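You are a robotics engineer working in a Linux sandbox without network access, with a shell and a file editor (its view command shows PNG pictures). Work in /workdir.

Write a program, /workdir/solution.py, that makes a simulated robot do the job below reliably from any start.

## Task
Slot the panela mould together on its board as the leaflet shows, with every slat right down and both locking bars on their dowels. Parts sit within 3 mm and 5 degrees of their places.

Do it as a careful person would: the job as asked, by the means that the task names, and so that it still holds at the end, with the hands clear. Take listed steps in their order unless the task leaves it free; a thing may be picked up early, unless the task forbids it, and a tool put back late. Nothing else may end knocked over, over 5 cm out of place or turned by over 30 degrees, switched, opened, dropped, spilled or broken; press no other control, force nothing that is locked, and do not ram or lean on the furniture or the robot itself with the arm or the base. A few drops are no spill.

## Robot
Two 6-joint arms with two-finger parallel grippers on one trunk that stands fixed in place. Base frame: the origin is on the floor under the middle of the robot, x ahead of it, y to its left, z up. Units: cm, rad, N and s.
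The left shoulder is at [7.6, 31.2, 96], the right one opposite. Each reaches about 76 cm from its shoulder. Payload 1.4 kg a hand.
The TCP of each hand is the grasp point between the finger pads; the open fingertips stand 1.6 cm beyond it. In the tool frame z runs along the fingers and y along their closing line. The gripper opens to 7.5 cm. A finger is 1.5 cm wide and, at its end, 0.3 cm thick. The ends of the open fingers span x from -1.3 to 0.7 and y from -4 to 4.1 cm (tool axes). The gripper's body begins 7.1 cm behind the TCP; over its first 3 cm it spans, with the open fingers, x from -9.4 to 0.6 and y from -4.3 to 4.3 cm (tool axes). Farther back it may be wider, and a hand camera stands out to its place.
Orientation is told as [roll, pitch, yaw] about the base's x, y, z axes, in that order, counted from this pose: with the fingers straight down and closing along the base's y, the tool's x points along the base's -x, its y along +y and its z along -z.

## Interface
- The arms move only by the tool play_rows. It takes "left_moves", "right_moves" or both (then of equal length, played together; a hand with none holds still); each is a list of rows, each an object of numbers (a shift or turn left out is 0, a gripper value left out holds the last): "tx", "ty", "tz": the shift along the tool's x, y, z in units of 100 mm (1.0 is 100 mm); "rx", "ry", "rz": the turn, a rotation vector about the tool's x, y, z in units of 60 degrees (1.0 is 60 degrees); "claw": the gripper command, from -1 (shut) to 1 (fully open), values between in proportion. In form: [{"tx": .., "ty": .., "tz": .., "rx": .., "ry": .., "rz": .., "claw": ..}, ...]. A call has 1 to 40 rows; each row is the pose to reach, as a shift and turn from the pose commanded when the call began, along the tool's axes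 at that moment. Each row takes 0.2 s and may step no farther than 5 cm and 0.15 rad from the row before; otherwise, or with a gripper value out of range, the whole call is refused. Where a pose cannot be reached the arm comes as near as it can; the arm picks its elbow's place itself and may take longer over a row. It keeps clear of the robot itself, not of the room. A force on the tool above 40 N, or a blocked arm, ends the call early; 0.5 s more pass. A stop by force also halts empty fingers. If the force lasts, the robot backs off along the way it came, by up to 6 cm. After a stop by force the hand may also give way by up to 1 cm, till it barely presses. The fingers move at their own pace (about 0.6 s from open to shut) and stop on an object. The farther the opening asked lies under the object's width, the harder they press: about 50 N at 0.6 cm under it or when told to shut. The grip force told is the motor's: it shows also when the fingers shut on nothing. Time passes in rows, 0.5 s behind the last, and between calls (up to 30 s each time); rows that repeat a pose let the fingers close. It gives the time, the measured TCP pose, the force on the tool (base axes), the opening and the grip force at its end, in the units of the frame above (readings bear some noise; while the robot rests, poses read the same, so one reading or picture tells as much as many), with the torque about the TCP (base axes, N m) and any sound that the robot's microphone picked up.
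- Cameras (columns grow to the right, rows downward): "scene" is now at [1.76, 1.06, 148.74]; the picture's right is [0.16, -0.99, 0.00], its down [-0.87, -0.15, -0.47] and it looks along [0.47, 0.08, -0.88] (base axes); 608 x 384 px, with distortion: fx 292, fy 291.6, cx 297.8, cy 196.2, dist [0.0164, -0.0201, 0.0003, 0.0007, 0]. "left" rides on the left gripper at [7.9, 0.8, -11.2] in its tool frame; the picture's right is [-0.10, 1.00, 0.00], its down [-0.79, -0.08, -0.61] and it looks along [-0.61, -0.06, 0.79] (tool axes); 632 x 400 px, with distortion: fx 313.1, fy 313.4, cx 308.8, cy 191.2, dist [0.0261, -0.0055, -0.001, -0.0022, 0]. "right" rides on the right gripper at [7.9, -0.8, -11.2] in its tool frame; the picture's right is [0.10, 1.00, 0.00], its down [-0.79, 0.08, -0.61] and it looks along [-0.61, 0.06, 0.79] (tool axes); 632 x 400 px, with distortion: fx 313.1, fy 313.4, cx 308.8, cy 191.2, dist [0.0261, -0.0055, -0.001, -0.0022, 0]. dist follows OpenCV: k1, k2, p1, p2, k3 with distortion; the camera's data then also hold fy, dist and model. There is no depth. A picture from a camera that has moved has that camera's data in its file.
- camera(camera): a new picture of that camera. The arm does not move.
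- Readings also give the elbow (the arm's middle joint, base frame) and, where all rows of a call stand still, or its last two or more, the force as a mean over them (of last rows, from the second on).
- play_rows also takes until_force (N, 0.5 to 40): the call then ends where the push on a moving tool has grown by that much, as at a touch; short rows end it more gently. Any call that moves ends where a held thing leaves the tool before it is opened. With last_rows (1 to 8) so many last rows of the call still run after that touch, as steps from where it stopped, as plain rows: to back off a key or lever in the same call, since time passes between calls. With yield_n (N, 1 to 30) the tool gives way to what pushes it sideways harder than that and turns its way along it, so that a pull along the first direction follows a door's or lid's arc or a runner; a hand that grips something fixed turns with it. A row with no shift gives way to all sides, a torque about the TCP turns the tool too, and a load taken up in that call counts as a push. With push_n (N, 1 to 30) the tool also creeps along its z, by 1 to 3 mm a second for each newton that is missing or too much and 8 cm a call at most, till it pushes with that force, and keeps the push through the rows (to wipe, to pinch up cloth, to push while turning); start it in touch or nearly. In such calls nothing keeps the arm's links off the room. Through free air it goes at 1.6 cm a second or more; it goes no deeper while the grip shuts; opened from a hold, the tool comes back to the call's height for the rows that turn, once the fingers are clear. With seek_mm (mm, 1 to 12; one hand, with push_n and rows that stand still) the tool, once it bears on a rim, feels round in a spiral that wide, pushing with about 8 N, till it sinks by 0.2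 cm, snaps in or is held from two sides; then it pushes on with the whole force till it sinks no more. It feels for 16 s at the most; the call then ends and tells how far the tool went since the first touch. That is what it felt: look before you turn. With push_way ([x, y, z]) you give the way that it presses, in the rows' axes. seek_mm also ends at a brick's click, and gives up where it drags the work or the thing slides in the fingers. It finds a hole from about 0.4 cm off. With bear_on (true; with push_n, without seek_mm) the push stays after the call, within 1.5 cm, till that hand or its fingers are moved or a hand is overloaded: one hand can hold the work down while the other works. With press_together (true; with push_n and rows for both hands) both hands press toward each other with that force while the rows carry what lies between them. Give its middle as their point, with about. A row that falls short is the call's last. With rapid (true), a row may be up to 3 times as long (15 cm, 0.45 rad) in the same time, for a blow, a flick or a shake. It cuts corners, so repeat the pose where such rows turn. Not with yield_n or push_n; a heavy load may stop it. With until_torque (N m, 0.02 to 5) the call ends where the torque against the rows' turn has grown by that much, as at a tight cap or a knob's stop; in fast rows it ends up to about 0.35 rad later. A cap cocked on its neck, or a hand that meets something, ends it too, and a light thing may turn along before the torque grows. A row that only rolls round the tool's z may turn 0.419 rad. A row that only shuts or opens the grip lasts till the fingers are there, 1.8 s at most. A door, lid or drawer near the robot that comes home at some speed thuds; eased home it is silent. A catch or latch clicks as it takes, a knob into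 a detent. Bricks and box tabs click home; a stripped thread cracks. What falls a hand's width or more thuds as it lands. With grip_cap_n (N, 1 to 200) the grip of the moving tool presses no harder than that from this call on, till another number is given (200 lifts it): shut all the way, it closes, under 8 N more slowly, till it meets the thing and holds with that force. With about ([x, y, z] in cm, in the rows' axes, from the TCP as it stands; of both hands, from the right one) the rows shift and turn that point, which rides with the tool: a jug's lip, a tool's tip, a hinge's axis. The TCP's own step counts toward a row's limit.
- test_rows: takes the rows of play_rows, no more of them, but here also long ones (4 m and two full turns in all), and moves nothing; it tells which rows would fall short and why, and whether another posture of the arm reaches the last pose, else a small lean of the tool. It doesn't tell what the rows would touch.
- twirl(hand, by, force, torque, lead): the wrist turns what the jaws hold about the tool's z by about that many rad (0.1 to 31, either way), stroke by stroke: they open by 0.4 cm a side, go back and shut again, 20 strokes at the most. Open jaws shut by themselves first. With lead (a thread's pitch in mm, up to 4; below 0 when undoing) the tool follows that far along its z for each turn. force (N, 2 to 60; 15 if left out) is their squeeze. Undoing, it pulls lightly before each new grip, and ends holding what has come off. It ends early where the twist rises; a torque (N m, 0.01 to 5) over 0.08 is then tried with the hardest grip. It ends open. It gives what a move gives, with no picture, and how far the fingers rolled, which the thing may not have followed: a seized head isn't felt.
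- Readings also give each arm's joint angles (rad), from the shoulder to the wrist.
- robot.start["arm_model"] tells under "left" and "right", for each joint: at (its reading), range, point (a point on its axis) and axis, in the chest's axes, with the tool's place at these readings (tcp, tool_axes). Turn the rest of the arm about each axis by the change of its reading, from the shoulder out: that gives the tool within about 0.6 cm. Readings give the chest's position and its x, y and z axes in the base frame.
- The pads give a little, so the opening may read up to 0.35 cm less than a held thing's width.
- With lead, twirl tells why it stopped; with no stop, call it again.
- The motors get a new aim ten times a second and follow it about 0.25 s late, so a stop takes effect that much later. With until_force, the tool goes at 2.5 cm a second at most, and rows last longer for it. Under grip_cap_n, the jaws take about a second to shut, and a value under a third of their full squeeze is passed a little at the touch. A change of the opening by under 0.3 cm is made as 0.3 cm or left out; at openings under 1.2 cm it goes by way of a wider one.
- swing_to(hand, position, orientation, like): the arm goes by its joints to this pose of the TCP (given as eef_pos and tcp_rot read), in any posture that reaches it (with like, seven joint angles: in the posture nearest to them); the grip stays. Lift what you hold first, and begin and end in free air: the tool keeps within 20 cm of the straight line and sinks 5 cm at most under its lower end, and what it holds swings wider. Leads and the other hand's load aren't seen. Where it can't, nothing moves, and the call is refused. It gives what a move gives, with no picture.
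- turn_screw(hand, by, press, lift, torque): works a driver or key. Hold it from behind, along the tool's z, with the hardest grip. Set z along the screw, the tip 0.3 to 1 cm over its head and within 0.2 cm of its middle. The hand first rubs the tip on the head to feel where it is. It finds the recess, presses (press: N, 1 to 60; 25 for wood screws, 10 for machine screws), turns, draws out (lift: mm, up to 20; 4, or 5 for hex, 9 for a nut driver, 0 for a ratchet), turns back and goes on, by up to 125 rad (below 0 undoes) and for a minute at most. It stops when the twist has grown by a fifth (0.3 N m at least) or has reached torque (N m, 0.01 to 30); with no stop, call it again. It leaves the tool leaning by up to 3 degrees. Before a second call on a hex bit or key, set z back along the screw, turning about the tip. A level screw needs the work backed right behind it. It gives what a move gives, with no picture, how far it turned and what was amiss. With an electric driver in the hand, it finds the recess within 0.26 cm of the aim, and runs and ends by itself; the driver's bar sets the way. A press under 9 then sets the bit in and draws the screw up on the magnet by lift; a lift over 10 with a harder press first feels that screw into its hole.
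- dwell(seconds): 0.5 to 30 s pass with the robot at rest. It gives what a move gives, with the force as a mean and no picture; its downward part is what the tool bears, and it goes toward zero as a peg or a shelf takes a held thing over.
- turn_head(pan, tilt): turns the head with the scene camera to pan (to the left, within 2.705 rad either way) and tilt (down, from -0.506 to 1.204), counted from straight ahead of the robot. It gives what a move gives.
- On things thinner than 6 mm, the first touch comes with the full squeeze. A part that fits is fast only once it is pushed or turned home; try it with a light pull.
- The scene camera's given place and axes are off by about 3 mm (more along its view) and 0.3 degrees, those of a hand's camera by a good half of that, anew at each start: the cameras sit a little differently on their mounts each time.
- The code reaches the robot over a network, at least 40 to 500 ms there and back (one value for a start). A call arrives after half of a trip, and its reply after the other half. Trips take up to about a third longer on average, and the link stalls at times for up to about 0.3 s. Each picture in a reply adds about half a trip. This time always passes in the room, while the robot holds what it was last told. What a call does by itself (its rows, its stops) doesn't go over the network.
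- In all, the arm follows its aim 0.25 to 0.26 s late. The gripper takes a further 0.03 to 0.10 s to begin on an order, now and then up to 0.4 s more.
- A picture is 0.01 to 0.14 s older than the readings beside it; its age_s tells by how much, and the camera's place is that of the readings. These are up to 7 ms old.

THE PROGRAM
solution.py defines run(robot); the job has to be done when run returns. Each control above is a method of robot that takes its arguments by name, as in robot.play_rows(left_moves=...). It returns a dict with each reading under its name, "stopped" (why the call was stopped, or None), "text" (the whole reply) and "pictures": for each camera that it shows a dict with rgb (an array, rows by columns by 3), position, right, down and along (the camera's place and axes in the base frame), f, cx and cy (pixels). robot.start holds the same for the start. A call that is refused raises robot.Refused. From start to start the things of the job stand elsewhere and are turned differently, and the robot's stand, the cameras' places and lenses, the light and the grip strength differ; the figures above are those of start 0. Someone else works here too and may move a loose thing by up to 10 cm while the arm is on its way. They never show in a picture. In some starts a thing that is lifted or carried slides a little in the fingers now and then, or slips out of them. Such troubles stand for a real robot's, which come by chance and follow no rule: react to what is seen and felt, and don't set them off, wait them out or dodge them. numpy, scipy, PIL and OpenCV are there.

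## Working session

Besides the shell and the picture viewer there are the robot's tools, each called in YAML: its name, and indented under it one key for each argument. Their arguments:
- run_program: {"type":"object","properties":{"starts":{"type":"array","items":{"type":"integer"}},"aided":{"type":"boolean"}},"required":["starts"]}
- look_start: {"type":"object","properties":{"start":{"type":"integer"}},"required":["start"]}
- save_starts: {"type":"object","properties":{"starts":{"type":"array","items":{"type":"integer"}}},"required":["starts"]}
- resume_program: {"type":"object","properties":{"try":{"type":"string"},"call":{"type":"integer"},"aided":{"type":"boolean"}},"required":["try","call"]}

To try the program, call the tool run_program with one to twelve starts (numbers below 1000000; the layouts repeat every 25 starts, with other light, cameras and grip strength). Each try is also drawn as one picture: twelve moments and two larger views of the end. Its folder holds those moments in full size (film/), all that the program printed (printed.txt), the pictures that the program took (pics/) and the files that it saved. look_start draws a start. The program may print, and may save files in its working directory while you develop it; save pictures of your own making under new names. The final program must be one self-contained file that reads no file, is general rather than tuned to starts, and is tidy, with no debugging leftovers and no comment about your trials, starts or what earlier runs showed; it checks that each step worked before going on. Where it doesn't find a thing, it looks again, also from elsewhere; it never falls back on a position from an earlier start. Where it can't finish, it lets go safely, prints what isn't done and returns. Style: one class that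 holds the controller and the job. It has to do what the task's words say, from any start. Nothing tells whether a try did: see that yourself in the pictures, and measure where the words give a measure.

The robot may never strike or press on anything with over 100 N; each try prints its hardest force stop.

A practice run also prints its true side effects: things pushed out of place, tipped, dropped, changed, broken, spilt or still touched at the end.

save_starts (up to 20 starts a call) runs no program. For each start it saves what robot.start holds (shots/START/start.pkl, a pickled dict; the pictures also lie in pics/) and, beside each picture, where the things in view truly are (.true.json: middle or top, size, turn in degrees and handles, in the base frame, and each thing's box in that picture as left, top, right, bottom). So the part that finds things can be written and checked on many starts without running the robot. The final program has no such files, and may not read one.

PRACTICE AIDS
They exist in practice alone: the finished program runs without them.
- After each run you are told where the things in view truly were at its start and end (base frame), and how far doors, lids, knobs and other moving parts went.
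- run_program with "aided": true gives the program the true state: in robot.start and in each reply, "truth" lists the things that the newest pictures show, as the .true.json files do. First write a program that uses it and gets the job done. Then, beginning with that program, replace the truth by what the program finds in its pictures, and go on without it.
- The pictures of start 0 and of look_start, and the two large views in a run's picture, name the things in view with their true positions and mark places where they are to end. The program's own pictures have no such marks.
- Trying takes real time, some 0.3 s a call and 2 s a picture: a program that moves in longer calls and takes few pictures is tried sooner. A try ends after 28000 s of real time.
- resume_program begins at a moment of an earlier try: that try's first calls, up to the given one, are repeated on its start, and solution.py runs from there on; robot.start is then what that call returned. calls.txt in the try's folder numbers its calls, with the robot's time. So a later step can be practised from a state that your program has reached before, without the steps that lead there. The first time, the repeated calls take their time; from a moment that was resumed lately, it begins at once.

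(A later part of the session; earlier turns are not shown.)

```bash
cd /workdir/dev; sed -n 1,520p p2_class.py
```

```text
class MouldBuilder:
    """Keeps the estimate of the scene, moves the arms by it and does the job.

    A step that fails raises RuntimeError; the job then goes on from the state that the step left.
    """

    def __init__(self, robot):
        self.robot = robot
        self.random = np.random.default_rng(0)
        self.state, self.cov = np.zeros(0), np.zeros((0, 0))
        self.arms = [self.make_arm("left", 1), self.make_arm("right", -1)]
        self.read(robot.start)
        for arm in self.arms:
            arm.mount = inv(self.tool_reading(robot.start, arm)) @ camera_pose(robot.start["pictures"][arm.name])
            arm.aim, arm.looked = arm.angles + SAG, arm.angles
        self.head = self.add_frame(None, np.eye(4), (0.25, 0.25, 0.4, 0.004, 0.004, 0.004))
        self.table = self.add_frame(None, pose(z=TABLE_HEIGHT), (0, 0, 0.5, 0, 0, 0))
        self.things = []
        self.palettes = {name: np.zeros((len(COLOURS), np.prod(TINT_CELLS))) for name in ("scene", "left", "right")}
        slots = np.arange(-2, 3) * RACK_PITCH
        self.long_rack = self.add_thing("long rack", rack_shape(14.5, 8.1, slots[:3], slots[3:]), self.table, pose())
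        self.cross_rack = self.add_thing("cross rack", rack_shape(10, 3.1, slots), self.table, pose())
        self.board = self.add_thing("board", board_shape(), self.table, pose(rz=-QUARTER))
        self.layers = [self.long_slats(slots[2::-1]), self.cross_slats(slots[::-1]), self.locking_bars(slots[3:])]
        self.parts = [part for layer in self.layers for part in layer.parts]

    # ------------------------------------------------------------ the parts and their seats

    def long_slats(self, slots):
        tooth = NOTCH_PITCH - NOTCH_WIDTH
        layer = Record(name="long slat", shape=slat_shape(14, np.arange(-2, 3) * NOTCH_PITCH, 1, PALE), span=13,
                       grips=upright_grips((-2.7, 2.7), 2, 1.4, tooth, True),
                       rescues=rescue_grips((-8.1, -2.7, 2.7, 8.1), 0.5, 2, tooth, 1),
                       seats=[self.make_seat(self.board, pose(0, k * GROOVE_PITCH, PLATE_TOP + 2), 1.8)
                              for k in (1, 0, -1)],
                       rests=[self.make_seat(self.long_rack, pose(0, y, 2.8), 1.0) for y in slots])
        return self.add_parts(layer)

    def cross_slats(self, slots):
        layer = Record(name="cross slat", shape=slat_shape(8.2, np.arange(-1, 2) * GROOVE_PITCH, -1, RED), span=6.2,
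                       grips=upright_grips((-3.1, -2.3), 2, 1.4, 1.0),
                       rescues=rescue_grips((-3.1, 3.1), 0.5, 2, GROOVE_PITCH - NOTCH_WIDTH, -1),
                       seats=[self.make_seat(self.board, pose(k * NOTCH_PITCH, 0, PLATE_TOP + 2, rz=QUARTER), 2.0, 4.0)
                              for k in range(-2, 3)],
                       rests=[self.make_seat(self.cross_rack, pose(0, y, 2.8), 1.0) for y in slots])
        return self.add_parts(layer)

    def locking_bars(self, slots):
        level = SLAT_TOP + 0.7
        layer = Record(name="locking bar", shape=bar_shape(), span=DOWEL_Y,
                       grips=upright_grips((0.0, -2.0), 0.7, 1.0, 1.8), rescues=rescue_grips((-5.0, 0.0, 5.0), 0.9, 0.7),
                       seats=[self.make_seat(self.board, pose(x, 0, level, rz=QUARTER), DOWEL_TOP - SLAT_TOP)
                              for x in (DOWEL_X, -DOWEL_X)],
                       rests=[self.make_seat(self.long_rack, pose(0, y, 2.3), 0.0) for y in slots] + [
                           self.make_seat(self.board, pose(NOTCH_PITCH / 2, 0, level, rz=QUARTER), 0.0)])
        return self.add_parts(layer)

    @staticmethod
    def make_seat(fixture, place, entry, first_entry=0.0):
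        """A place for a part on the board or a rack, whose guides take the part this far above it."""
        return Record(fixture=fixture, place=place, entry=entry, first_entry=first_entry, part=None, waiting=False)

    def add_parts(self, layer):
        layer.parts = []
        for rest in layer.rests[:len(layer.seats)]:
            part = rest.part = self.add_thing(layer.name, layer.shape, rest.fixture, rest.place)
            part.layer, part.seat, part.mishaps, part.suspect = layer, rest, 0, False
            layer.parts.append(part)
        return layer

    @staticmethod
    def assign(part, seat):
        if part.seat:
            part.seat.part = None
        part.seat = seat
        if seat:
            seat.part = part

    # ------------------------------------------------------------ the estimate

    def add_state(self, spread):
        slot = slice(len(self.state), len(self.state) + 6)
        self.state, self.cov = np.pad(self.state, (0, 6)), np.pad(self.cov, (0, 6))
        self.cov[slot, slot] = np.diag(np.square(spread))
        return slot

    def add_frame(self, parent, base, spread, arm=None):
        """A frame at a base pose on its parent (behind an arm's joints, if given), with an unknown error."""
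        return Record(slot=self.add_state(spread), parent=parent, base=base, arm=arm)

    def add_thing(self, name, shape, parent, base):
        thing = self.add_frame(parent, base, (0.05, 0.05, 0.01, 0.003, 0.001, 0.003))
        thing.name, thing.shape, thing.known = name, shape, False
        thing.found = thing.shown = thing.absences = 0
        thing.corners = np.vstack([piece.corners for piece in shape])
        self.things.append(thing)
        return thing

    def make_arm(self, name, side):
        model = self.robot.start["arm_model"][name]
        points, axes = np.array(model["point"])[JOINTS], np.array(model["axis"])[JOINTS]
        axes /= norm(axes, axis=1, keepdims=True)
        low, high = np.array(model["range"])[JOINTS].T + [[0.04], [-0.04]]
        low[ELBOW] = 0.45
        pivots = points - points[0]
        arm = Record(name=name, side=side, zero=np.array(model["at"])[JOINTS], low=low, high=high, pivots=pivots,
                     screws=np.c_[np.cross(pivots, axes), axes], held=None, grip=None, claw=1.0,
                     synced=False, watching=False,
                     zero_tool=from_axes(model["tool_axes"], model["tcp"] - points[0]),
                     slot=self.add_state((0.008, 0.015, 0.02, 0.03, 0.035, 0.04)))
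        chest = from_axes(self.robot.start["chest axes"], self.robot.start["chest position"])
        arm.shoulder = self.add_frame(None, chest @ pose(*points[0]), (0.4, 0.4, 0.5, 0.005, 0.012, 0.005))
        arm.wrist = self.add_frame(arm.shoulder, pose(), (0.2, 0.2, 0.2, 0.006, 0.006, 0.006), arm)
        arm.tool = self.add_frame(arm.wrist, pose(), (0.02, 0.15, 0.02, 0.003, 0.003, 0.003))
        return arm

    def local(self, frame):
        return frame.base @ pose(*self.state[frame.slot])

    def locate(self, frame):
        """A frame's pose in the room, and how that pose moves with the state."""
        if frame is None:
            return np.eye(4), np.zeros((6, len(self.state)))
        place, slope = self.locate(frame.parent)
        if frame.arm:
            reach, screws = forward(frame.arm, frame.arm.angles + self.state[frame.arm.slot])
            slope[:, frame.arm.slot] += adjoint(place) @ screws
            place = place @ reach
        place = place @ self.local(frame)
        slope[:, frame.slot] += adjoint(place)
        return place, slope

    def where(self, frame):
        return self.locate(frame)[0]

    def doubt(self, frame, spread, about=np.eye(4)):
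        """Allows that a frame has moved by this much, along and about the axes of a pose on it."""
        root = adjoint(about) * np.array(spread)
        self.cov[frame.slot, frame.slot] += root @ root.T

    def attach(self, thing, parent, local, spread, about=np.eye(4)):
        """Lets a thing ride on a frame from now on."""
        thing.parent, thing.base, thing.known, thing.absences = parent, local, True, 0
        self.state[thing.slot] = self.cov[thing.slot] = self.cov[:, thing.slot] = 0
        self.doubt(thing, spread, about)

    def save(self):
        return self.state.copy(), self.cov.copy(), [(t.parent, t.base, t.known, t.found, t.shown) for t in self.things]

    def restore(self, saved):
        self.state, self.cov = saved[0].copy(), saved[1].copy()
        for thing, values in zip(self.things, saved[2]):
            thing.parent, thing.base, thing.known, thing.found, thing.shown = values

    def family(self, thing):
        return [other for other in self.things if other.known and (other is thing or other.parent is thing)]

    def standing(self, *apart):
        """The known things that no hand holds, apart from these."""
        apart += tuple(arm.held for arm in self.arms)
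        return [thing for thing in self.things if thing.known and not any(thing is other for other in apart)]

    def match(self, thing, apart=None):
        """The share of the edges of a thing, and of what stands on it, that the last fit found in place."""
        family = [member for member in self.family(thing) if member is not apart]
        return sum(member.found for member in family) / (sum(member.shown for member in family) + 2)

    # ------------------------------------------------------------ seeing

    def picture(self, arm=None):
        """A new picture from a hand's camera, or from the head's, with the hands masked."""
        name = arm.name if arm else "scene"
        picture = self.robot.camera(camera=name)["pictures"][name]
        view = prepare(picture)
        view.palette = self.palettes[name]
        if arm:
            view.frame, view.mount = arm.wrist, arm.mount
            moved = min(1.0, norm(arm.angles - arm.looked) / 0.5) ** 0.5
            self.doubt(arm.wrist, (0.2 + moved) * np.array([0.1] * 3 + [0.0035] * 3))
            arm.looked = arm.angles
        else:
            view.frame, view.mount = self.head, np.eye(4)
            self.head.base = camera_pose(picture)
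        back = inv(self.where(view.frame) @ view.mount)
        for other in self.arms:
            for piece in hand_outline(other.opening, other.side):
                corners = carry(back @ self.where(other.tool), piece)
                if corners[:, 2].min() > 1 or other is arm:
                    hide(view, corners, 5)
        return view

    def edges(self, view, things):
        """The edge points of these things, with how each shifts across its edge with the state."""
        camera, camera_slope = self.locate(view.frame)
        back = inv(camera @ view.mount)
        located = [self.locate(thing) for thing in things]
        screens = [(other.shape, back @ self.where(other)) for other in self.things
                   if other.known and not any(other is thing for thing in things)]
        bodies = [(thing.shape, back @ place) for thing, (place, _) in zip(things, located)]
        edges = visible_edges(view, bodies, back[:3, 2], screens)
        gain = edges.across * view.focal / edges.points[:, 2:]
        gain = np.c_[gain, -(gain * edges.points[:, :2]).sum(1) / edges.points[:, 2]]
        gain = np.c_[gain, np.cross(edges.points, gain)] @ adjoint(back)
        edges.slope = np.zeros((len(gain), len(self.state)))
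        for owner, (_, slope) in enumerate(located):
            edges.slope[edges.owner == owner] = gain[edges.owner == owner] @ (slope - camera_slope)
        return edges

    def fit(self, view, things):
        """Corrects the estimate by these things' edges in a picture, and counts those that are shown and found."""
        root = np.linalg.cholesky(self.cov + 1e-10 * np.eye(len(self.state)))
        prior, change = self.state, np.zeros(len(self.state))
        for reach in (0, 0, 4, 3, 2.5):
            edges = self.edges(view, things)
            if len(edges.owner) < 15:
                self.state = prior
                return
            slope = edges.slope @ root
            if reach:
                offsets, clear, trust = nearest_edges(view, edges, reach)
                step = np.zeros(len(change))
                for _ in range(5):
                    misses = offsets - slope @ step
                    weights = 1.5 * edges.weight * clear * trust / (1 + (misses / (reach / 4)) ** 2)
                    information = np.eye(len(step)) + slope.T @ (slope * weights[:, None])
                    step = np.linalg.solve(information, slope.T @ (weights * offsets) - change)
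            else:
                step = search(view, edges, slope, change, self.random)
            change = change + step
            self.state = prior + root @ change
        self.cov = root @ np.linalg.solve(information, root.T)
        found = edges.weight * np.minimum(1, 2 * clear) * trust * (np.abs(misses) < 1.1)
        for owner, thing in enumerate(things):
            thing.found += found[edges.owner == owner].sum()
            thing.shown += edges.weight[edges.owner == owner].sum()

    def fit_best(self, views, things, guesses=((0, lambda: None),)):
        """Fits things from several guesses (a handicap and a call that sets the guess up); the best fit stays."""
        for thing in things:
            thing.found = thing.shown = 0.0
        before, results = self.save(), []
        for handicap, guess in guesses:
            self.restore(before)
            guess()
            for view in views:
                self.fit(view, things)
            results.append((sum(thing.found - 0.45 * thing.shown for thing in things) - handicap, self.save()))
            if handicap == 0 and self.match(things[0]) > 0.82:
                break
        self.restore(max(results, key=lambda result: result[0])[1])

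    def render(self, view, step):
        """What every so many pixels of a picture should show: depth, material, and whether it lies in the workspace."""
        camera, (rows, columns) = self.where(view.frame) @ view.mount, np.indices(view.hidden.shape)[:, ::step, ::step]
        pixels = np.c_[columns.ravel(), rows.ravel()]
        depth, material, _ = cast(view, [(t.shape, inv(camera) @ self.where(t)) for t in self.things if t.known], pixels)
        rays = np.c_[(pixels - view.centre) / view.focal, np.ones(len(pixels))] @ camera[:3, :3].T
        spots = camera[:2, 3] + rays[:, :2] * (camera[2, 3] - TABLE_HEIGHT) / np.maximum(-rays[:, 2:], 1e-3)
        within = np.isfinite(depth) | (spots == np.clip(spots, *WORKSPACE)).all(1)
        return [found.reshape(rows.shape) for found in (depth, material, within)]

    def learn(self, view):
        """Counts the colours in which a fitted picture shows each material."""
        _, material, clear = self.render(view, 4)
        clear &= view.hidden[::4, ::4] == 0
        np.add.at(view.palette, (material[clear], tints(view)[::4, ::4][clear]), 1)

    def sight(self, arm, target, apart=None):
        """A picture from a hand's camera, fitted to what stands on the table; None if the target isn't in place."""
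        view, things = self.picture(arm), [target] + self.standing(target, apart)
        for fixture in (self.board, self.long_rack, self.cross_rack):
            self.doubt(fixture, 0.1 * SHIFT)
        before = self.save()

        def loosen():
            self.doubt(arm.wrist, (0.3, 0.3, 0.3, 0.015, 0.015, 0.015))
            self.doubt(target, 1.5 * SHIFT)

        self.fit_best([view], things, [(0, lambda: None), (4, loosen)])
        if self.match(target, apart) < 0.55:
            self.note("mismatch", target, self.match(target, apart), arm.name)
            self.restore(before)
            return None
        for thing in things:
            if thing.shown > 20:
                thing.absences = thing.absences + 1 if thing.found < 0.4 * thing.shown else 0
        self.learn(view)
        return view

    def look(self, arm, target, apart=None):
        """Corrects the estimate by a hand's camera, and by the other's if that watches; gives their pictures."""
        views = [self.sight(arm, target, apart)]
        if not views[0]:
            raise RuntimeError(f"a {target.name} is not where it was")
        if self.other(arm).watching and (side_view := self.sight(self.other(arm), target, apart)):
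            views.insert(0, side_view)
        if arm.held:
            self.doubt(arm.held, 0.1 * SLIDE, arm.grip.tool)
            self.fit_best(views, [arm.held], [(0, lambda: None)] + [
                (2 * size, partial(self.doubt, arm.held, size * SLIDE, arm.grip.tool)) for size in (1, 3)])
        return views

    def scan(self, view, fixture):
        """The poses on the table at which the board or a rack, with what stands on it, best suits a picture."""
        back, image = inv(self.where(view.frame) @ view.mount), np.log(cv2.GaussianBlur(view.colour, (0, 0), 0.7))
        shifts = np.array(list(product(np.arange(-17, 17.1, 0.6), np.arange(-17, 17.1, 0.6), [0.0])))
        heading, found = twist(fixture.base)[5], []
        for y, turn in product((-26, 7, 40), np.radians(np.arange(-32, 33, 4))):
            place = pose(55, y, rz=heading + turn)
            shown = back @ self.where(self.table) @ place @ inv(self.where(fixture))
            edges = visible_edges(view, [(t.shape, shown @ self.where(t)) for t in self.family(fixture)], back[:3, 2])
            use = np.flatnonzero(edges.sure)
            if len(use) < 20:
                continue
            use = use[np.linspace(0, len(use) - 1, 150).astype(int)]
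            pixels = project(view, edges.points[use, None] + shifts @ back[:3, :3].T)
            across = 1.2 * edges.across[use, None]
            change = sample(image, pixels + across) - sample(image, pixels - across)
            scores = np.tanh(np.einsum("nsc,nc->ns", change, edges.change[use, :2].mean(1)) / 0.15).mean(0)
            found.append((scores.max(), pose(*shifts[scores.argmax()]) @ place))
        return [place for _, place in sorted(found, key=lambda item: -item[0])]

    def find(self, view, fixture):
        """Makes sure of the board's or a rack's place in a picture of the head's; tells whether it shows."""
        before = self.save()
        if fixture.known:
            self.doubt(fixture, SHIFT)
            self.fit_best([view], self.family(fixture))
            if self.match(fixture) > 0.75:
                return True
            self.restore(before)
        places = [self.local(fixture)] * fixture.known
        if not fixture.known:
            for thing in self.things:
                thing.known |= thing is fixture or thing.parent is fixture
        self.fit_best([view], self.family(fixture), [
            (0, partial(self.attach, fixture, self.table, place, (0.6, 0.6, 0.01, 0.001, 0.001, 0.04)))
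            for place in places + self.scan(view, fixture)[:4]])
        self.note("find", fixture, self.match(fixture))
        if self.match(fixture) < 0.55:
            self.restore(before)
            return False
        self.doubt(fixture, 0.5 * SHIFT)
        return True

    def survey(self, needed):
        """Finds the board and the racks with the head's camera; looks again from elsewhere for the needed ones."""
        for attempt, (pan, tilt) in enumerate(((0.15, 1.0), (0.45, 0.9), (-0.2, 0.9))):
            for arm in self.arms:
                self.park(arm, 4 * attempt)
            self.read(self.robot.turn_head(pan=pan, tilt=tilt))
            view = self.picture()
            missing = [fixture for fixture in (self.long_rack, self.cross_rack, self.board)
                       if not self.find(view, fixture) and any(fixture is other for other in needed)]
            if not missing:
                return self.learn(view)
        raise RuntimeError(f"the {missing[0].name} is not to be seen")

    def hover(self, arm, spot, heading=0.0):
        """Takes a hand's camera to where it has a spot on the table in clear view."""
        self.park(self.other(arm))
        self.rise(arm)
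        arm.claw = 1.0
        way = spot - self.where(arm.shoulder)[:3, 3]
        options = [pose(*spot, rz=np.arctan2(way[1], way[0]) / 2 + heading) @ pose(ry=-lean) @ pose(-2.5, 0, 16) @ FINGERS_DOWN
                   for lean in (0.2, 0.35, 0.5, 0.65, 0.8)]
        self.travel(arm, min(options, key=lambda tool: round(self.solve(arm, tool, arm.zero)[1], 1)))

    def watch(self, arm, spot):
        """Sets a hand's camera to see a spot from that arm's side, clear of the other hand, if it reaches there."""
        for turn, lean in product((1.45, 1.2), (0.55, 0.7, 0.4)):
            tool = pose(*spot, rz=-arm.side * turn) @ pose(ry=-lean) @ pose(-8.5, 0, 23) @ FINGERS_DOWN
            if abs(tool[1, 3]) < 50 and self.solve(arm, tool, arm.zero)[1] < 0.3:
                self.rise(arm)
                arm.claw = 1.0
                self.travel(arm, tool)
                arm.watching = True
                return

    def candidates(self, part, views, spread):
        """The poses on the table, in any attitude around its last place, at which a part best suits some pictures."""
        last, points = self.where(part), outline(part.shape)
        relief, count, normal = self.relief(part), 60000, self.random.normal
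        scatter = self.random.choice((0.15, 0.4, 1.0), (count, 1))
        places = last[:3, 3] + spread * (0.4 + scatter) * normal(size=(count, 3))
        places[:, :2] = np.clip(places[:, :2], *WORKSPACE)
        angles = scatter * normal(size=(count, 3)) * (0.7, 0.15, 1.0) + (0, 0, np.arctan2(last[1, 0], last[0, 0]))
        angles[:, 0] += QUARTER * self.random.choice((0, 1, -1, 2), count, p=(0.25, 0.35, 0.35, 0.05))
        for first in range(0, count, 3000):
            spots = carry(poses(places[first:first + 3000], angles[first:first + 3000]), points[::2, 0])
            places[first:first + 3000, 2] += (height_at(relief, spots) - spots[..., 2]).max(1)
        trials = np.c_[places, angles]
        for blur, keep in ((0.5, 400), (0.4, 300), (0.3, 200), (0.2, 120), (0.12, 60)):
            blurs = [max(0.7, blur * view.focal[0] / norm(view.mount[:3, 3] - last[:3, 3])) for view in views]
            clues = [(view, inv(view.mount), edge_field(view, size), gaussian_filter(view.likeness, size / 2))
                     for view, size in zip(views, blurs)]

            def rate(batch):
                stacks = [poses(chunk[:, :3], chunk[:, 3:]) for chunk in np.array_split(batch, len(batch) // 3000 + 1)]
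                return np.concatenate([sum(edge_votes(view, field, points, back @ stack) +
                                           0.3 * colour_votes(view, tint, points, back @ stack)
                                           for view, back, field, tint in clues).sum(1) for stack in stacks])

            scores = rate(trials)
            trials, scores = trials[np.argsort(-scores)[:keep]], np.sort(scores)[::-1][:keep]
            for _ in range(40):
                steps = normal(size=trials.shape) * (self.random.random(trials.shape) < 0.5)
                children = trials + blur * steps * (1, 1, 1, 0.6, 0.1, 0.1) * self.random.choice((0.4, 1, 2), (keep, 1))
                rated = rate(children)
                trials, scores = np.where((rated > scores)[:, None], children, trials), np.maximum(rated, scores)
        distinct = []
        for trial in trials[np.argsort(-scores)][:max(1, (scores > 0.7 * scores.max()).sum())]:
            if all(np.abs((trial - other) * (1, 1, 1, 2, 10, 10)).max() > 0.8 for other in distinct):
                distinct.append(trial)
        return inv(self.where(self.table)) @ poses(*np.split(np.array(distinct[:8]), 2, axis=1))

    def evidence(self, part, views):
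        """How well both the edges and the colours of some pictures bear out a part's place, from 0 to 1."""
        points, place = outline(part.shape), self.where(part)
        votes = np.concatenate([colour_votes(view, view.likeness, points, inv(view.mount) @ place) for view in views])
        return min(self.match(part), 0.6 + 0.4 * votes.sum() / (np.abs(votes).sum() + 10))

    def hunt(self, part, views, spread):
        """Looks for a part in the free seats, else all around its last place; gives how well it was found."""
        seats = [seat for seat in part.layer.seats + part.layer.rests if seat.part is None]
        before = self.save()
        self.fit_best(views, [part], [(0, partial(self.attach, part, seat.fixture, seat.place, SEATED)) for seat in seats])
        if self.evidence(part, views) < 0.72:
            self.restore(before)
            self.fit_best(views, [part], [
                (1, partial(self.attach, part, self.table, place, (0.25, 0.25, 0.25, 0.08, 0.02, 0.02)))
                for place in self.candidates(part, views, spread)])
            if part.name == "locking bar" and self.where(part)[2, 2] < 0:
                self.attach(part, self.table, self.local(part) @ pose(rx=np.pi), np.zeros(6))
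            self.doubt(part, (0.1, 0.1, 0.1, 0.03, 0.005, 0.005))
        self.note("hunt", part, self.match(part), self.evidence(part, views), part.shown)
        return self.evidence(part, views)

    def backdrop(self, view, part):
        """Readies a picture for the search for a part: fixes its camera in the room and masks what is known."""
        self.fit_best([view], self.standing())
        view.frame, view.mount = None, self.where(view.frame) @ view.mount
        (view.depth, materials, within), material = self.render(view, 1), part.shape[0].material
        view.hidden |= ~within
        view.likeness = likeness(view.palette + 0.01 * sum(self.palettes.values()), material)[tints(view)]
        view.likeness[(view.hidden > 0) | (materials == material) & (view.likeness > 0)] = 0
        if parts := [other for other in self.parts if other.known and other.found > 0.5 * other.shown]:
            edges = self.edges(view, parts)
            along = 2 * edges.across[:, ::-1] * [-1, 1]
            strokes = np.rint(np.stack([edges.pixels - along, edges.pixels + along], axis=1)).astype(np.int32)
            cv2.polylines(view.hidden, list(strokes), False, 1, 2)
        return view

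    def recover(self, part):
        """Finds a part that has fallen or been moved: from close by, else first with the head's camera."""
        last = self.local(part)
        for attempt in range(3):
            if attempt:
                self.survey([self.board])
                self.hunt(part, [self.backdrop(self.picture(), part)], 8 * attempt)
            spot = np.r_[np.clip(self.where(part)[:2, 3], (40, -50), (66, 55)), self.where(self.table)[2, 3] + 3]
            part.known = False
            arm, views = self.arms[0 if spot[1] > 0 else 1], []
            for heading in (-0.6, 0.6):
                self.hover(arm, spot, heading)
                views.append(self.backdrop(self.picture(arm), part))
            if self.hunt(part, views, 4) > 0.66:
                seats = [seat for seat in part.layer.seats + part.layer.rests if seat.part is None]
                self.assign(part, next((seat for seat in seats if self.sits_in(part, seat)), None))
                return
            self.attach(part, self.table, last, np.zeros(6))
            part.known = False
        raise RuntimeError(f"a {part.name} is not to be seen")

    def sits_in(self, part, seat):
        ends = np.array([(-part.layer.span, 0, 0), (part.layer.span, 0, 0)])
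        placed = carry(inv(self.where(seat.fixture) @ seat.place) @ self.where(part), ends)
        misses = placed - ends * np.sign(placed[1, 0])
        upright = self.where(part)[2, 2] > 0.9
        return upright and max(misses[:, 2].max(), np.abs(misses[:, :2]).max()) < (0.5 if seat.entry > 1 else 1.2)

    def lose(self, part):
        self.assign(part, None)
        self.attach(part, self.table, inv(self.where(self.table)) @ self.where(part), np.zeros(6))
        part.known = part.suspect = False

    # ------------------------------------------------------------ moving

    @staticmethod
    def tool_reading(reply, arm):
        turn = Rotation.from_euler("xyz", reply[arm.name + "_tcp_rot"]).as_rotvec()
        return pose(*reply[arm.name + "_eef_pos"], *turn) @ FINGERS_DOWN

    def other(self, arm):
        return self.arms[arm is self.arms[0]]

    def read(self, reply):
        for arm in self.arms:
            angles = np.array(reply[arm.name + "_joint angles"])[JOINTS]
            refined, miss = inverse(arm, inv(arm.shoulder.base) @ self.tool_reading(reply, arm), angles)
            arm.angles = refined if miss < 0.05 else angles
            arm.opening = reply[arm.name + "_gripper_width"]

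    def solve(self, arm, tool, start):
        """The joint readings, near to a start, at which the tool truly has this pose, and by how much they miss it."""
        offsets = self.state[arm.slot]
        goal = inv(self.where(arm.shoulder)) @ tool @ inv(self.local(arm.wrist) @ self.local(arm.tool))
        angles, miss = inverse(arm, goal, start + offsets)
        return angles - offsets, miss

    def play(self, arm, aims):
        """Sends the arm through these joint aims, one to a row, and checks that it still has what it held."""
        steps = []
        for last, aim in zip([arm.aim] + aims, aims):
            step = twist(inv(forward(arm, last)[0]) @ forward(arm, aim)[0])
            steps += list(np.linspace(last, aim, 2 + int(max(norm(step[:3]) / 4, norm(step[3:]) / 0.12)))[1:])
        for first in range(0, len(steps), 40):
            back = inv(forward(arm, arm.aim)[0])
            rows = [dict(zip(ROW_KEYS, map(float, twist(back @ forward(arm, aim)[0]) / ROW_UNITS)), claw=arm.claw)
                    for aim in steps[first:first + 40]]
```

```bash
cd /workdir/dev; sed -n 521,1036p p2_class.py
```

```text
            reply = self.robot.play_rows(**{arm.name + "_moves": rows})
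            self.read(reply)
            arm.aim = arm.angles if reply["stopped"] else steps[first:first + 40][-1]
            arm.synced &= not reply["stopped"]
            for hand in self.arms:
                if hand.held and hand.opening < hand.grip.width - 0.6:
                    part, hand.held = hand.held, None
                    self.lose(part)
                    raise RuntimeError(f"a {part.name} slipped out of the fingers")
            if reply["stopped"]:
                raise RuntimeError(reply["stopped"])

    def follow(self, arm, path):
        """Takes the joints along a path; their aims lead them by their friction."""
        aims, aim, anchor = [], arm.aim, arm.angles
        for angles in path:
            moving = np.abs(angles - anchor) > 0.002
            aim = np.where(moving, angles + SAG + PLAY * np.sign(angles - anchor), aim)
            anchor = np.where(moving, angles, anchor)
            aims.append(aim)
        self.play(arm, aims + [aim])

    @staticmethod
    def shares(rows):
        """The shares of a way done after each row, with a soft start and end, at this many rows of top speed."""
        count = int(np.ceil(1.5 * max(rows, 0.1)))
        return (1 - np.cos(np.pi * np.arange(1, count + 1) / count)) / 2

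    def move(self, arm, tool, pace=1.2):
        """Takes the tool to a pose nearby along a straight line, by at most pace in a row."""
        start = self.where(arm.tool)
        shift, turn = tool[:3, 3] - start[:3, 3], twist(inv(start) @ tool)[3:]
        path = [arm.angles]
        for share in self.shares(max(norm(shift) / pace, norm(turn) / 0.08)):
            path.append(self.solve(arm, pose(*shift * share) @ start @ pose(0, 0, 0, *turn * share), path[-1])[0])
        self.follow(arm, path[1:])

    def depth_under(self, arm, tool):
        """How far the hand and its load reach down below the safe height over all that is on the table."""
        points = hand_cloud(arm.opening, arm.side, arm.mount)[::3]
        if arm.held:
            points = np.vstack([points, carry(self.local(arm.held), arm.held.corners)])
        tops = [carry(self.where(thing), thing.corners)[:, 2].max() for thing in self.standing()]
        return max(tops + [TABLE_HEIGHT + DOWEL_TOP]) + 1.7 - carry(tool, points)[:, 2].min()

    def rise(self, arm):
        tool = self.where(arm.tool)
        if (depth := self.depth_under(arm, tool)) > 0.6:
            self.move(arm, pose(z=depth) @ tool, 1.0)

    def sync(self, arm):
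        """Commands the pose at which the arm stands, so that its command is known again."""
        aim = arm.angles + SAG
        told = arm.shoulder.base @ forward(arm, aim)[0]
        turn = Rotation.from_matrix((told @ FINGERS_DOWN)[:3, :3]).as_euler("xyz")
        with suppress(self.robot.Refused):
            self.read(self.robot.swing_to(hand=arm.name, position=told[:3, 3].tolist(), orientation=turn.tolist()))
            arm.aim, arm.synced = aim, True

    def travel(self, arm, tool):
        """Takes the tool up, over everything on the table, and down to a pose."""
        self.rise(arm)
        arm.watching = False
        if not arm.synced or (np.abs(arm.aim - SAG - arm.angles) > 2 * PLAY + 0.015).any():
            self.note("sync", arm.name, arm.synced, (arm.aim - SAG - arm.angles) * 1000)
            self.sync(arm)
        depth = max(0.0, self.depth_under(arm, tool))
        start, end = self.where(arm.tool)[:3, 3], pose(z=depth) @ tool
        shift, turn = end[:3, 3] - start, self.solve(arm, end, arm.zero)[0] - arm.angles
        shoulder, path = self.where(arm.shoulder), []
        for share in self.shares(max(norm(shift) / (2.2 if arm.held else 3.2), norm(turn) / 0.12)):
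            angles = arm.angles + share * turn
            way = shoulder @ forward(arm, angles + self.state[arm.slot])[0] @ self.local(arm.wrist) @ self.local(arm.tool)
            way[:3, 3] = start + share * shift
            arch = min(2.0, norm(shift) / 10) * np.sin(np.pi * share)
            path.append(self.solve(arm, pose(z=max(0.0, self.depth_under(arm, way) + arch)) @ way, angles)[0])
        self.follow(arm, path)
        if depth > 0.6:
            self.move(arm, tool)

    def park(self, arm, aside=0.0):
        """Takes a hand out of the way: off the table, or over the rack on its side while it holds a part."""
        x, y, _ = self.where(self.long_rack if arm.side > 0 else self.cross_rack)[:3, 3]
        tool = (pose(x, y, 100) if arm.held else pose(25 - aside, (47 + aside) * arm.side, 97)) @ FINGERS_DOWN
        if arm.held:
            tool[:3, :3] = self.where(arm.tool)[:3, :3]
        if norm(tool[:3, 3] - self.where(arm.tool)[:3, 3]) > 3:
            self.travel(arm, tool)

    def make_way(self, arm, spot):
        """Parks a hand that is near to where the other is to work."""
        if arm.side * (self.where(arm.tool)[1, 3] - spot[1]) < 18:
            self.park(arm)
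        arm.watching = False

    def deviation(self, arm, focus, goal):
        return twist(inv(self.where(arm.tool) @ focus) @ goal)

    def nudge(self, arm, focus, goal, weights):
        """One small step of a frame on the tool toward a goal, by those joints that promise the least error."""
        tool, slope = self.locate(arm.tool)
        error = weights * self.deviation(arm, focus, goal)
        slope = weights[:, None] * (adjoint(inv(tool @ focus)) @ slope[:, arm.slot])
        options = []
        for joints in (list(choice) for size in range(1, 7) for choice in combinations(range(6), size)):
            used, step = slope[:, joints], np.zeros(6)
            step[joints] = np.linalg.solve(used.T @ used + 3 * np.eye(len(joints)), used.T @ error)
            options.append((norm(error - slope @ step) ** 2 + 0.5 * norm(used * JITTER[joints]) ** 2, step))
        step = min(options, key=lambda option: option[0])[1]
        step *= min(1.0, 0.05 / (np.abs(step).max() + 1e-9))
        way = np.sign(step)
        lead = np.clip(way * (arm.aim - arm.angles - SAG), 0.8 * PLAY, 2 * PLAY)
        self.play(arm, [np.where(way != 0, arm.angles + SAG + step + way * lead, arm.aim)])

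    def settle(self, arm, focus, goal, weights, tolerance, tries):
        """Steers a frame on the tool onto a goal; gives the weighted error that is left."""
        for _ in range(tries):
            if norm(weights * self.deviation(arm, focus, goal)) < tolerance:
                break
            self.nudge(arm, focus, goal, weights)
        return norm(weights * self.deviation(arm, focus, goal))

    def wiggle(self, arm):
        """Works the joints to and fro about their aims, so that a chamfer can guide the held part."""
        rows = np.arange(1, 22)[:, None]
        sway = np.sin(rows * np.array([1.05, 0.8, 0.8, 0.6, 0.9, 0.7])) * np.minimum(1, (21 - rows) / 8)
        self.play(arm, list(arm.aim + 1.5 * PLAY * sway))

    def set_fingers(self, arm, opening):
        arm.claw = 2 * opening / FULL_OPENING - 1
        self.play(arm, [arm.aim] * 3)

    # ------------------------------------------------------------ planning

    def relief(self, part):
        """The height of whatever stands at each cell of the table, without this part."""
        relief = np.full(GRID_SIZE, self.where(self.table)[2, 3], np.float32)
        pieces = [carry(self.where(thing), piece.corners) for thing in self.standing(part) for piece in thing.shape]
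        for corners in sorted(pieces, key=lambda corners: corners[:, 2].max()):
            cells = np.rint((corners[:, :2] - GRID_CORNER) / GRID_CELL).astype(np.int32)[:, ::-1]
            cv2.fillConvexPoly(relief, cv2.convexHull(cells.copy()), float(corners[:, 2].max()))
        return relief

    def opening(self, grip, place):
        """How wide the fingers open round a part: less between the dowels and slats of the mould."""
        x, y, _ = (inv(self.where(self.board)) @ place)[:3, 3]
        return grip.width + (min(grip.gap, 0.8) if abs(x) < 15 and abs(y) < 9 else grip.gap)

    def strain(self, arm, grip, place, reliefs, lift):
        """A cost for holding a part at a place by a grip and lifting it; infinite where the arm can't do it."""
        tool = place @ grip.tool
        if tool[2, 2] > 0.4:
            return np.inf
        cloud = hand_cloud(self.opening(grip, place), arm.side, arm.mount)
        fingers, points = cloud[:, 2] > -3.5, carry(tool, cloud)
        bare, near, far = (points[:, 2] - height_at(relief, points) for relief in reliefs)
        if bare[fingers].min() < -0.05 or far[~fingers].min() < 0.3:
            return np.inf
        angles, miss = self.solve(arm, tool, arm.zero)
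        if miss > 0.1 or np.minimum(angles - arm.low, arm.high - angles).min() < 0.06:
            return np.inf
        miss = self.solve(arm, pose(z=lift) @ tool, angles)[1]
        crowding = min(1.0, 3 * max(0.0, -near[fingers].min())) + max(0.0, 1.5 - far[~fingers].min())
        return np.inf if miss > 1.5 else 12 * max(0.0, 1.05 - angles[ELBOW]) ** 2 + 2 * miss + crowding

    def holds(self, part, grips, place, reliefs):
        """The cost of each arm and grip, by their numbers, that can take up or set down a part at a place."""
        lift = max(0.0, self.where(self.table)[2, 3] + DOWEL_TOP + 1.7 - carry(place, part.corners)[:, 2].min())
        costs = {(a, g): self.strain(arm, grip, place, reliefs, lift)
                 for (a, arm), (g, grip) in product(enumerate(self.arms), enumerate(grips))
                 if (place @ grip.point)[2, 2] > 0.65}
        return {key: cost for key, cost in costs.items() if np.isfinite(cost)}

    def arrivals(self, part, seat, reliefs):
        """The ways to set a part in a seat, either way round."""
        grips = part.layer.grips
        return [Record(key=(a, g), arm=self.arms[a], grip=grips[g], seat=seat, place=place, cost=cost + grips[g].cost)
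                for place in (seat.place, seat.place @ pose(rz=np.pi))
                for (a, g), cost in self.holds(part, grips, self.where(seat.fixture) @ place, reliefs).items()]

    def handover(self, part, starts, arrivals, reliefs):
        """The best way for one hand to take a part and hold it out for the other, which can set it down."""
        meetings = [pose(x, 3, self.where(self.table)[2, 3] + 16, rz=yaw) @ pose(rx=roll) for x, yaw, roll in
                    product((45, 51), np.arange(8) * np.pi / 4, np.radians((-85, -50, -25, 25, 50, 85)))]
        pairs, costs = [], {}
        for (cost, arm, grip), end in product(starts, arrivals):
            if arm is not end.arm:
                pairs.append((cost + end.cost, arm, grip, end))
        plans = []
        for cost, arm, grip, end in sorted(pairs, key=lambda pair: pair[0]):
            hands = (arm, grip), (end.arm, end.grip)
            first, second = (carry(g.tool, hand_cloud(g.width + g.gap, a.side, a.mount)) for a, g in hands)
            if KDTree(first).query(second, distance_upper_bound=1.8)[0].min() < 1.8:
                continue
            for a, g in hands:
                if (a.name, id(g)) not in costs:
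                    costs[a.name, id(g)] = np.array([self.strain(a, g, place, reliefs, 0) +
                                                     (place @ g.tool)[2, 2] + 1 for place in meetings])
            both = sum(costs[a.name, id(g)] for a, g in hands)
            if np.isfinite(both.min()):
                plans.append(Record(cost=cost + both.min(), arm=arm, grip=grip, meeting=meetings[both.argmin()], end=end))
            if len(plans) > 12 or len(costs) > 60:
                break
        return min(plans, key=lambda plan: plan.cost, default=None)

    def plan(self, part, seat):
        """The next move of a part toward a seat: straight there, to a stop on the way, or into the other hand."""
        layer, relief = part.layer, self.relief(part)
        reliefs = [cv2.dilate(relief, np.ones((size, size))) for size in (1, 5, 13)]
        holder = next((arm for arm in self.arms if arm.held is part), None)
        if holder:
            starts = {(a, g): 0.0 for (a, arm), (g, grip) in product(enumerate(self.arms), enumerate(layer.grips))
                      if arm is holder and grip is holder.grip}
        else:
            starts = self.holds(part, layer.grips, self.where(part), reliefs)

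        def cheapest(begins, ends):
            return min((Record(cost=begins[end.key] + end.cost, arm=end.arm, grip=end.grip, meeting=None, end=end)
                        for end in ends if end.key in begins), key=lambda plan: plan.cost, default=None)

        last = self.arrivals(part, seat, reliefs)
        ends, plan = list(last), cheapest(starts, last)
        if plan and plan.cost < DETOUR + 0.5:
            return plan
        for stop in layer.seats + layer.rests:
            if stop.part is None and stop is not seat:
                onward = cheapest(self.holds(part, layer.grips, self.where(stop.fixture) @ stop.place, reliefs), last)
                for end in self.arrivals(part, stop, reliefs) if onward else ():
                    end.cost += onward.cost + DETOUR
                    ends.append(end)
        plan = cheapest(starts, ends)
        if plan or not ends:
            return plan
        if holder:
            return self.handover(part, [(0.0, holder, holder.grip)], ends, reliefs)
        grips = layer.grips + layer.rescues
        starts = [(cost + grips[g].cost, self.arms[a], grips[g])
                  for (a, g), cost in self.holds(part, grips, self.where(part), reliefs).items()]
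        return self.handover(part, starts, ends, reliefs)

    # ------------------------------------------------------------ handling a part

    def pick(self, part, arm, grip):
        """Takes a part where it lies, or out of the other hand."""
        giver, focus = self.other(arm), inv(grip.tool) @ grip.point
        weights = np.array([1, 1, 0.7, 5, 5, 5])

        def point(height):
            return self.where(part) @ grip.point @ pose(z=height)

        def descend(height, tries):
            self.settle(arm, focus, point(height), weights, 0.18, tries)
            return self.deviation(arm, focus, point(height))[2] > -0.5

        if giver.held is not part:
            self.make_way(giver, point(0)[:3, 3])
        opening = self.opening(grip, self.where(part))
        self.rise(arm)
        arm.claw = 2 * opening / FULL_OPENING - 1
        self.travel(arm, point(7) @ inv(focus))
        self.doubt(part, (0.1, 0.1, 0.02, 0.01, 0.003, 0.005))
        self.look(arm, part)
        self.move(arm, point(grip.depth + 1.1) @ inv(focus))
        self.look(arm, part)
        if all(descend(height, tries) or descend(height, 3) for height, tries in
               ((grip.depth + 0.4, 6), (grip.depth - 0.2, 3), (grip.depth / 2 - 0.1, 2), (0, 3))):
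            self.set_fingers(arm, 0)
        self.note("grip", part, arm.opening, self.deviation(arm, focus, point(0))[:3])
        if not -0.35 < arm.opening - grip.width < 0.25:
            self.set_fingers(arm, opening)
            self.move(arm, point(5) @ inv(focus))
            raise RuntimeError(f"the fingers missed a {part.name}")
        offset = twist(inv(self.where(arm.tool)) @ self.where(part) @ grip.tool) * (1, 0, 1, 0, 1, 0)
        self.attach(part, arm.tool, pose(*offset) @ inv(grip.tool), 0.6 * SLIDE + (0, 0.02, 0, 0.005, 0, 0.005), grip.tool)
        self.assign(part, None)
        arm.held, arm.grip = part, grip
        if giver.held is part:
            giver.held = None
            self.set_fingers(giver, giver.grip.width + giver.grip.gap)
            away = inv(giver.grip.tool) @ giver.grip.point
            self.move(giver, self.where(giver.tool) @ away @ pose(z=6) @ inv(away))
            self.park(giver)
        self.rise(arm)

    def lower(self, part, arm, seat, place):
        """Lines a held part up over a seat and lowers it in; tells whether the seat has taken it."""
        span, bottom = part.layer.span, pose(z=part.corners[:, 2].min())
        weights = np.array([1, 1, 0.4, 2, span / 2, max(4, span)])
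        aside = np.zeros(2)

        def goal(height):
            return self.where(seat.fixture) @ place @ pose(*aside, height)

        def steer(height, tolerance, tries):
            return self.settle(arm, self.local(part) @ bottom, goal(height) @ bottom, weights, tolerance, tries)

        def look():
            self.look(arm, seat.fixture)
            if self.match(part) < 0.4:
                raise RuntimeError(f"a {part.name} sits askew in the fingers")

        def ends():
            return carry(inv(goal(0)) @ self.where(part), [(-span, 0, 0), (span, 0, 0)])[:, 2]

        self.make_way(self.other(arm), goal(0)[:3, 3])
        dowels = self.where(self.table)[2, 3] + DOWEL_TOP - (goal(0) @ bottom)[2, 3]
        self.travel(arm, goal(max(seat.entry + 2.5, dowels + 0.7)) @ inv(self.local(part)))
        self.watch(self.other(arm), goal(2)[:3, 3])
        self.doubt(part, 0.5 * SLIDE, arm.grip.tool)
        look()
        if seat.first_entry:
            self.move(arm, goal(seat.first_entry + 0.7) @ inv(self.local(part)))
            steer(seat.first_entry + 0.4, 0.15, 6)
        for attempt in range(4):
            self.move(arm, goal(seat.entry + 0.8) @ inv(self.local(part)), 0.8)
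            steer(seat.entry + 0.5, 0.18, 6)
            for _ in range(4):
                look()
                error = steer(seat.entry + 0.35, 0.1, 0)
                if error > 0.12 and steer(seat.entry + 0.35, 0.1, 8) > 0.8 and error > 0.8:
                    raise RuntimeError(f"something is in the way of a {part.name}")
                if error < 0.18:
                    break
            self.note("over", part, seat, place)
            for depth in (0.0, 0.4, 0.8) if seat.entry else ():
                steer(seat.entry - depth, 0.12, 2)
            if seat.entry and ends().mean() > seat.entry - 0.45:
                self.note("blocked", part, ends())
                self.wiggle(arm)
            if not seat.entry or ends().mean() < seat.entry - 0.45:
                self.move(arm, goal(-0.6) @ inv(self.local(part)), 0.6)
            for stuck in (False, True):
                if stuck:
                    self.wiggle(arm)
                self.doubt(part, 0.5 * SLIDE, arm.grip.tool)
                self.doubt(seat.fixture, 0.5 * SHIFT)
                self.doubt(arm.wrist, (0.1, 0.1, 0.1, 0.004, 0.004, 0.004))
                look()
                self.note("pressed", part, seat, place)
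                offset = norm((inv(goal(0)) @ self.where(part))[:2, 3] + aside)
                if ends().max() < 0.6 or offset > 0.45:
                    break
            if offset < 0.45 and ends().max() < max(0.6, seat.entry - 0.45 * (attempt == 0)):
                return True
            aside = self.random.normal(0, 0.07, 2)
        return False

    def release(self, part, arm):
        """Lets a part go and takes the hand up."""
        self.play(arm, [arm.angles + SAG])
        opening, arm.held = arm.grip.width + 0.65, None
        self.attach(part, self.table, inv(self.where(self.table)) @ self.where(part), (0.15, 0.15, 0.3, 0.03, 0.03, 0.015))
        self.set_fingers(arm, opening)
        self.move(arm, pose(z=6.5) @ self.where(arm.tool), 1.0)

    def check(self, views, part, seat):
        """Sees in pictures whether a part is right down in a seat; else where it is, or that it is lost."""
        now = inv(self.where(seat.fixture)) @ self.where(part)
        place = max((seat.place, seat.place @ pose(rz=np.pi)), key=lambda place: place[:3, 0] @ now[:3, 0])
        self.fit_best(views, [part], [
            (0, partial(self.attach, part, seat.fixture, place, SEATED)),
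            (4, partial(self.attach, part, seat.fixture, now, (0.2, 0.2, 0.5, 0.05, 0.05, 0.02)))])
        self.note("released", part, seat, place)
        if self.match(part) < 0.45:
            self.lose(part)
        else:
            self.assign(part, seat if self.sits_in(part, seat) else None)
        return part.seat is seat

    def place(self, part, end):
        """Sets a held part into a seat and checks it there."""
        arm, seat = end.arm, end.seat
        if not self.lower(part, arm, seat, end.place):
            raise RuntimeError(f"a {part.name} does not go into its place")
        self.release(part, arm)
        self.doubt(seat.fixture, 0.5 * SHIFT)
        if not self.check(self.look(arm, seat.fixture, part), part, seat):
            raise RuntimeError(f"a {part.name} is not right down in its place")

    def put_down(self, arm):
        """Lowers whatever a hand holds onto the lowest spot of the rack on its side, and lets go."""
        part, rack = arm.held, self.where(self.long_rack if arm.side > 0 else self.cross_rack)
        relief, points = self.relief(part), outline(part.shape)[:, 0]

        def fall(tool):
            there = carry(tool @ self.local(part), points)
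            return (there[:, 2] - height_at(relief, there)).min()

        self.park(self.other(arm))
        self.rise(arm)
        tool, middle = self.where(arm.tool), self.where(part)[:3, 3]
        options = [pose(*(spot - middle) * (1, 1, 0)) @ tool
                   for spot in carry(rack, [(0, y, 0) for y in np.arange(-2, 3) * RACK_PITCH])]
        self.travel(arm, max(options, key=lambda option: fall(option) - 3 * self.solve(arm, option, arm.zero)[1]))
        self.move(arm, pose(z=-fall(self.where(arm.tool))) @ self.where(arm.tool), 0.6)
        self.release(part, arm)
        self.lose(part)

    # ------------------------------------------------------------ the job

    def advance(self, layer):
        """Does the next thing toward filling a layer's seats, the first free one that can be served."""
        held = [arm.held for arm in self.arms if arm.held]
        for number, seat in enumerate(layer.seats):
            placed = [other.part for other in layer.seats if other.part]
            loose = [part for part in layer.parts if part.known and not any(part is other for other in placed)]
            loose.sort(key=lambda part: part.seat is not None)
            later = [other.part for other in layer.seats[number + 1:] if other.part and other.waiting]
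            for part in (held or later + loose) if seat.part is None else ():
                if plan := self.plan(part, seat):
                    return self.carry_out(part, plan, seat)
        if not held:
            raise RuntimeError(f"no {layer.name} can be brought to its place")
        self.put_down(next(arm for arm in self.arms if arm.held))

    def carry_out(self, part, plan, seat):
        """Moves a part as planned; until it is set down, the move counts against the part and the grip."""
        self.note("plan", part, plan)
        part.mishaps, part.suspect = part.mishaps + 1, True
        plan.grip.cost += 0.5
        if not plan.arm.held:
            self.pick(part, plan.arm, plan.grip)
        if plan.meeting is not None:
            self.park(plan.end.arm)
            self.travel(plan.arm, plan.meeting @ plan.grip.tool)
            self.doubt(part, SLIDE, plan.grip.tool)
            self.fit_best([self.picture(plan.arm)], [part])
            self.pick(part, plan.end.arm, plan.end.grip)
        self.place(part, plan.end)
        plan.grip.cost -= 0.5
        part.mishaps, part.suspect, plan.end.seat.waiting = 0, False, plan.end.seat is not seat

    def round_up(self):
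        """Sets down a held part that keeps failing, and searches for the parts whose places are in doubt."""
        for arm in self.arms:
            if arm.held and arm.held.mishaps >= 2:
                arm.held.mishaps = 0
                self.put_down(arm)
        if any(arm.held for arm in self.arms):
            return
        for part in self.parts:
            in_mould = part.seat and part.seat.fixture is self.board
            if part.known and (part.suspect or part.absences >= 3 and not in_mould):
                self.note("absent", part)
                self.lose(part)
        for part in self.parts:
            if not part.known:
                self.recover(part)

    def inspect(self):
        """Looks over the finished mould from both sides and checks every part once more."""
        views = []
        for arm in self.arms:
            self.park(arm)
        for arm, x in zip(self.arms, (-4, 4)):
            self.watch(arm, (self.where(self.board) @ pose(x, 0, SLAT_TOP))[:3, 3])
            views.append(self.sight(arm, self.board))
        if not all(views):
            raise RuntimeError("the board is not where it was")
        for part in self.parts:
            self.fit_best(views, [part])
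            if self.match(part) < 0.55:
                self.check(views, part, part.seat)
        return self.next_layer() is None

    def next_layer(self):
        return next((layer for layer in self.layers if not all(seat.part for seat in layer.seats)), None)

    def explore(self):
        """Finds the board and the racks, and looks at each rack from close by."""
        self.survey([self.board, self.long_rack, self.cross_rack])
        for arm, rack in zip(self.arms[::-1], (self.cross_rack, self.long_rack)):
            self.hover(arm, self.where(rack)[:3, 3])
            self.look(arm, rack)

    def build(self):
        """Goes on, through setbacks, until the mould is finished or nothing helps any more."""
        explored, setbacks = False, 0
        for _ in range(40):
            try:
                if not explored:
                    self.explore()
                    explored = True
                elif setbacks:
                    self.survey([self.board])
                self.round_up()
                if layer := self.next_layer():
                    self.advance(layer)
                elif self.inspect():
                    return
                setbacks = 0
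            except (RuntimeError, self.robot.Refused) as trouble:
                print("Setback:", trouble)
                self.note("setback", trouble)
                setbacks += 1
                if setbacks == 8:
                    return

    def note(self, *args):
        pass

    def run(self):
        self.build()
        for arm in self.arms:
            for step in (self.put_down, self.park) if arm.held else (self.park,):
                try:
                    step(arm)
                except (RuntimeError, self.robot.Refused) as trouble:
                    print("Setback:", trouble)
        for layer in self.layers:
            if missing := sum(seat.part is None for seat in layer.seats):
                print(f"Not done: {missing} of {len(layer.seats)} {layer.name}s are not in place.")


def run(robot):
    MouldBuilder(robot).run()
```

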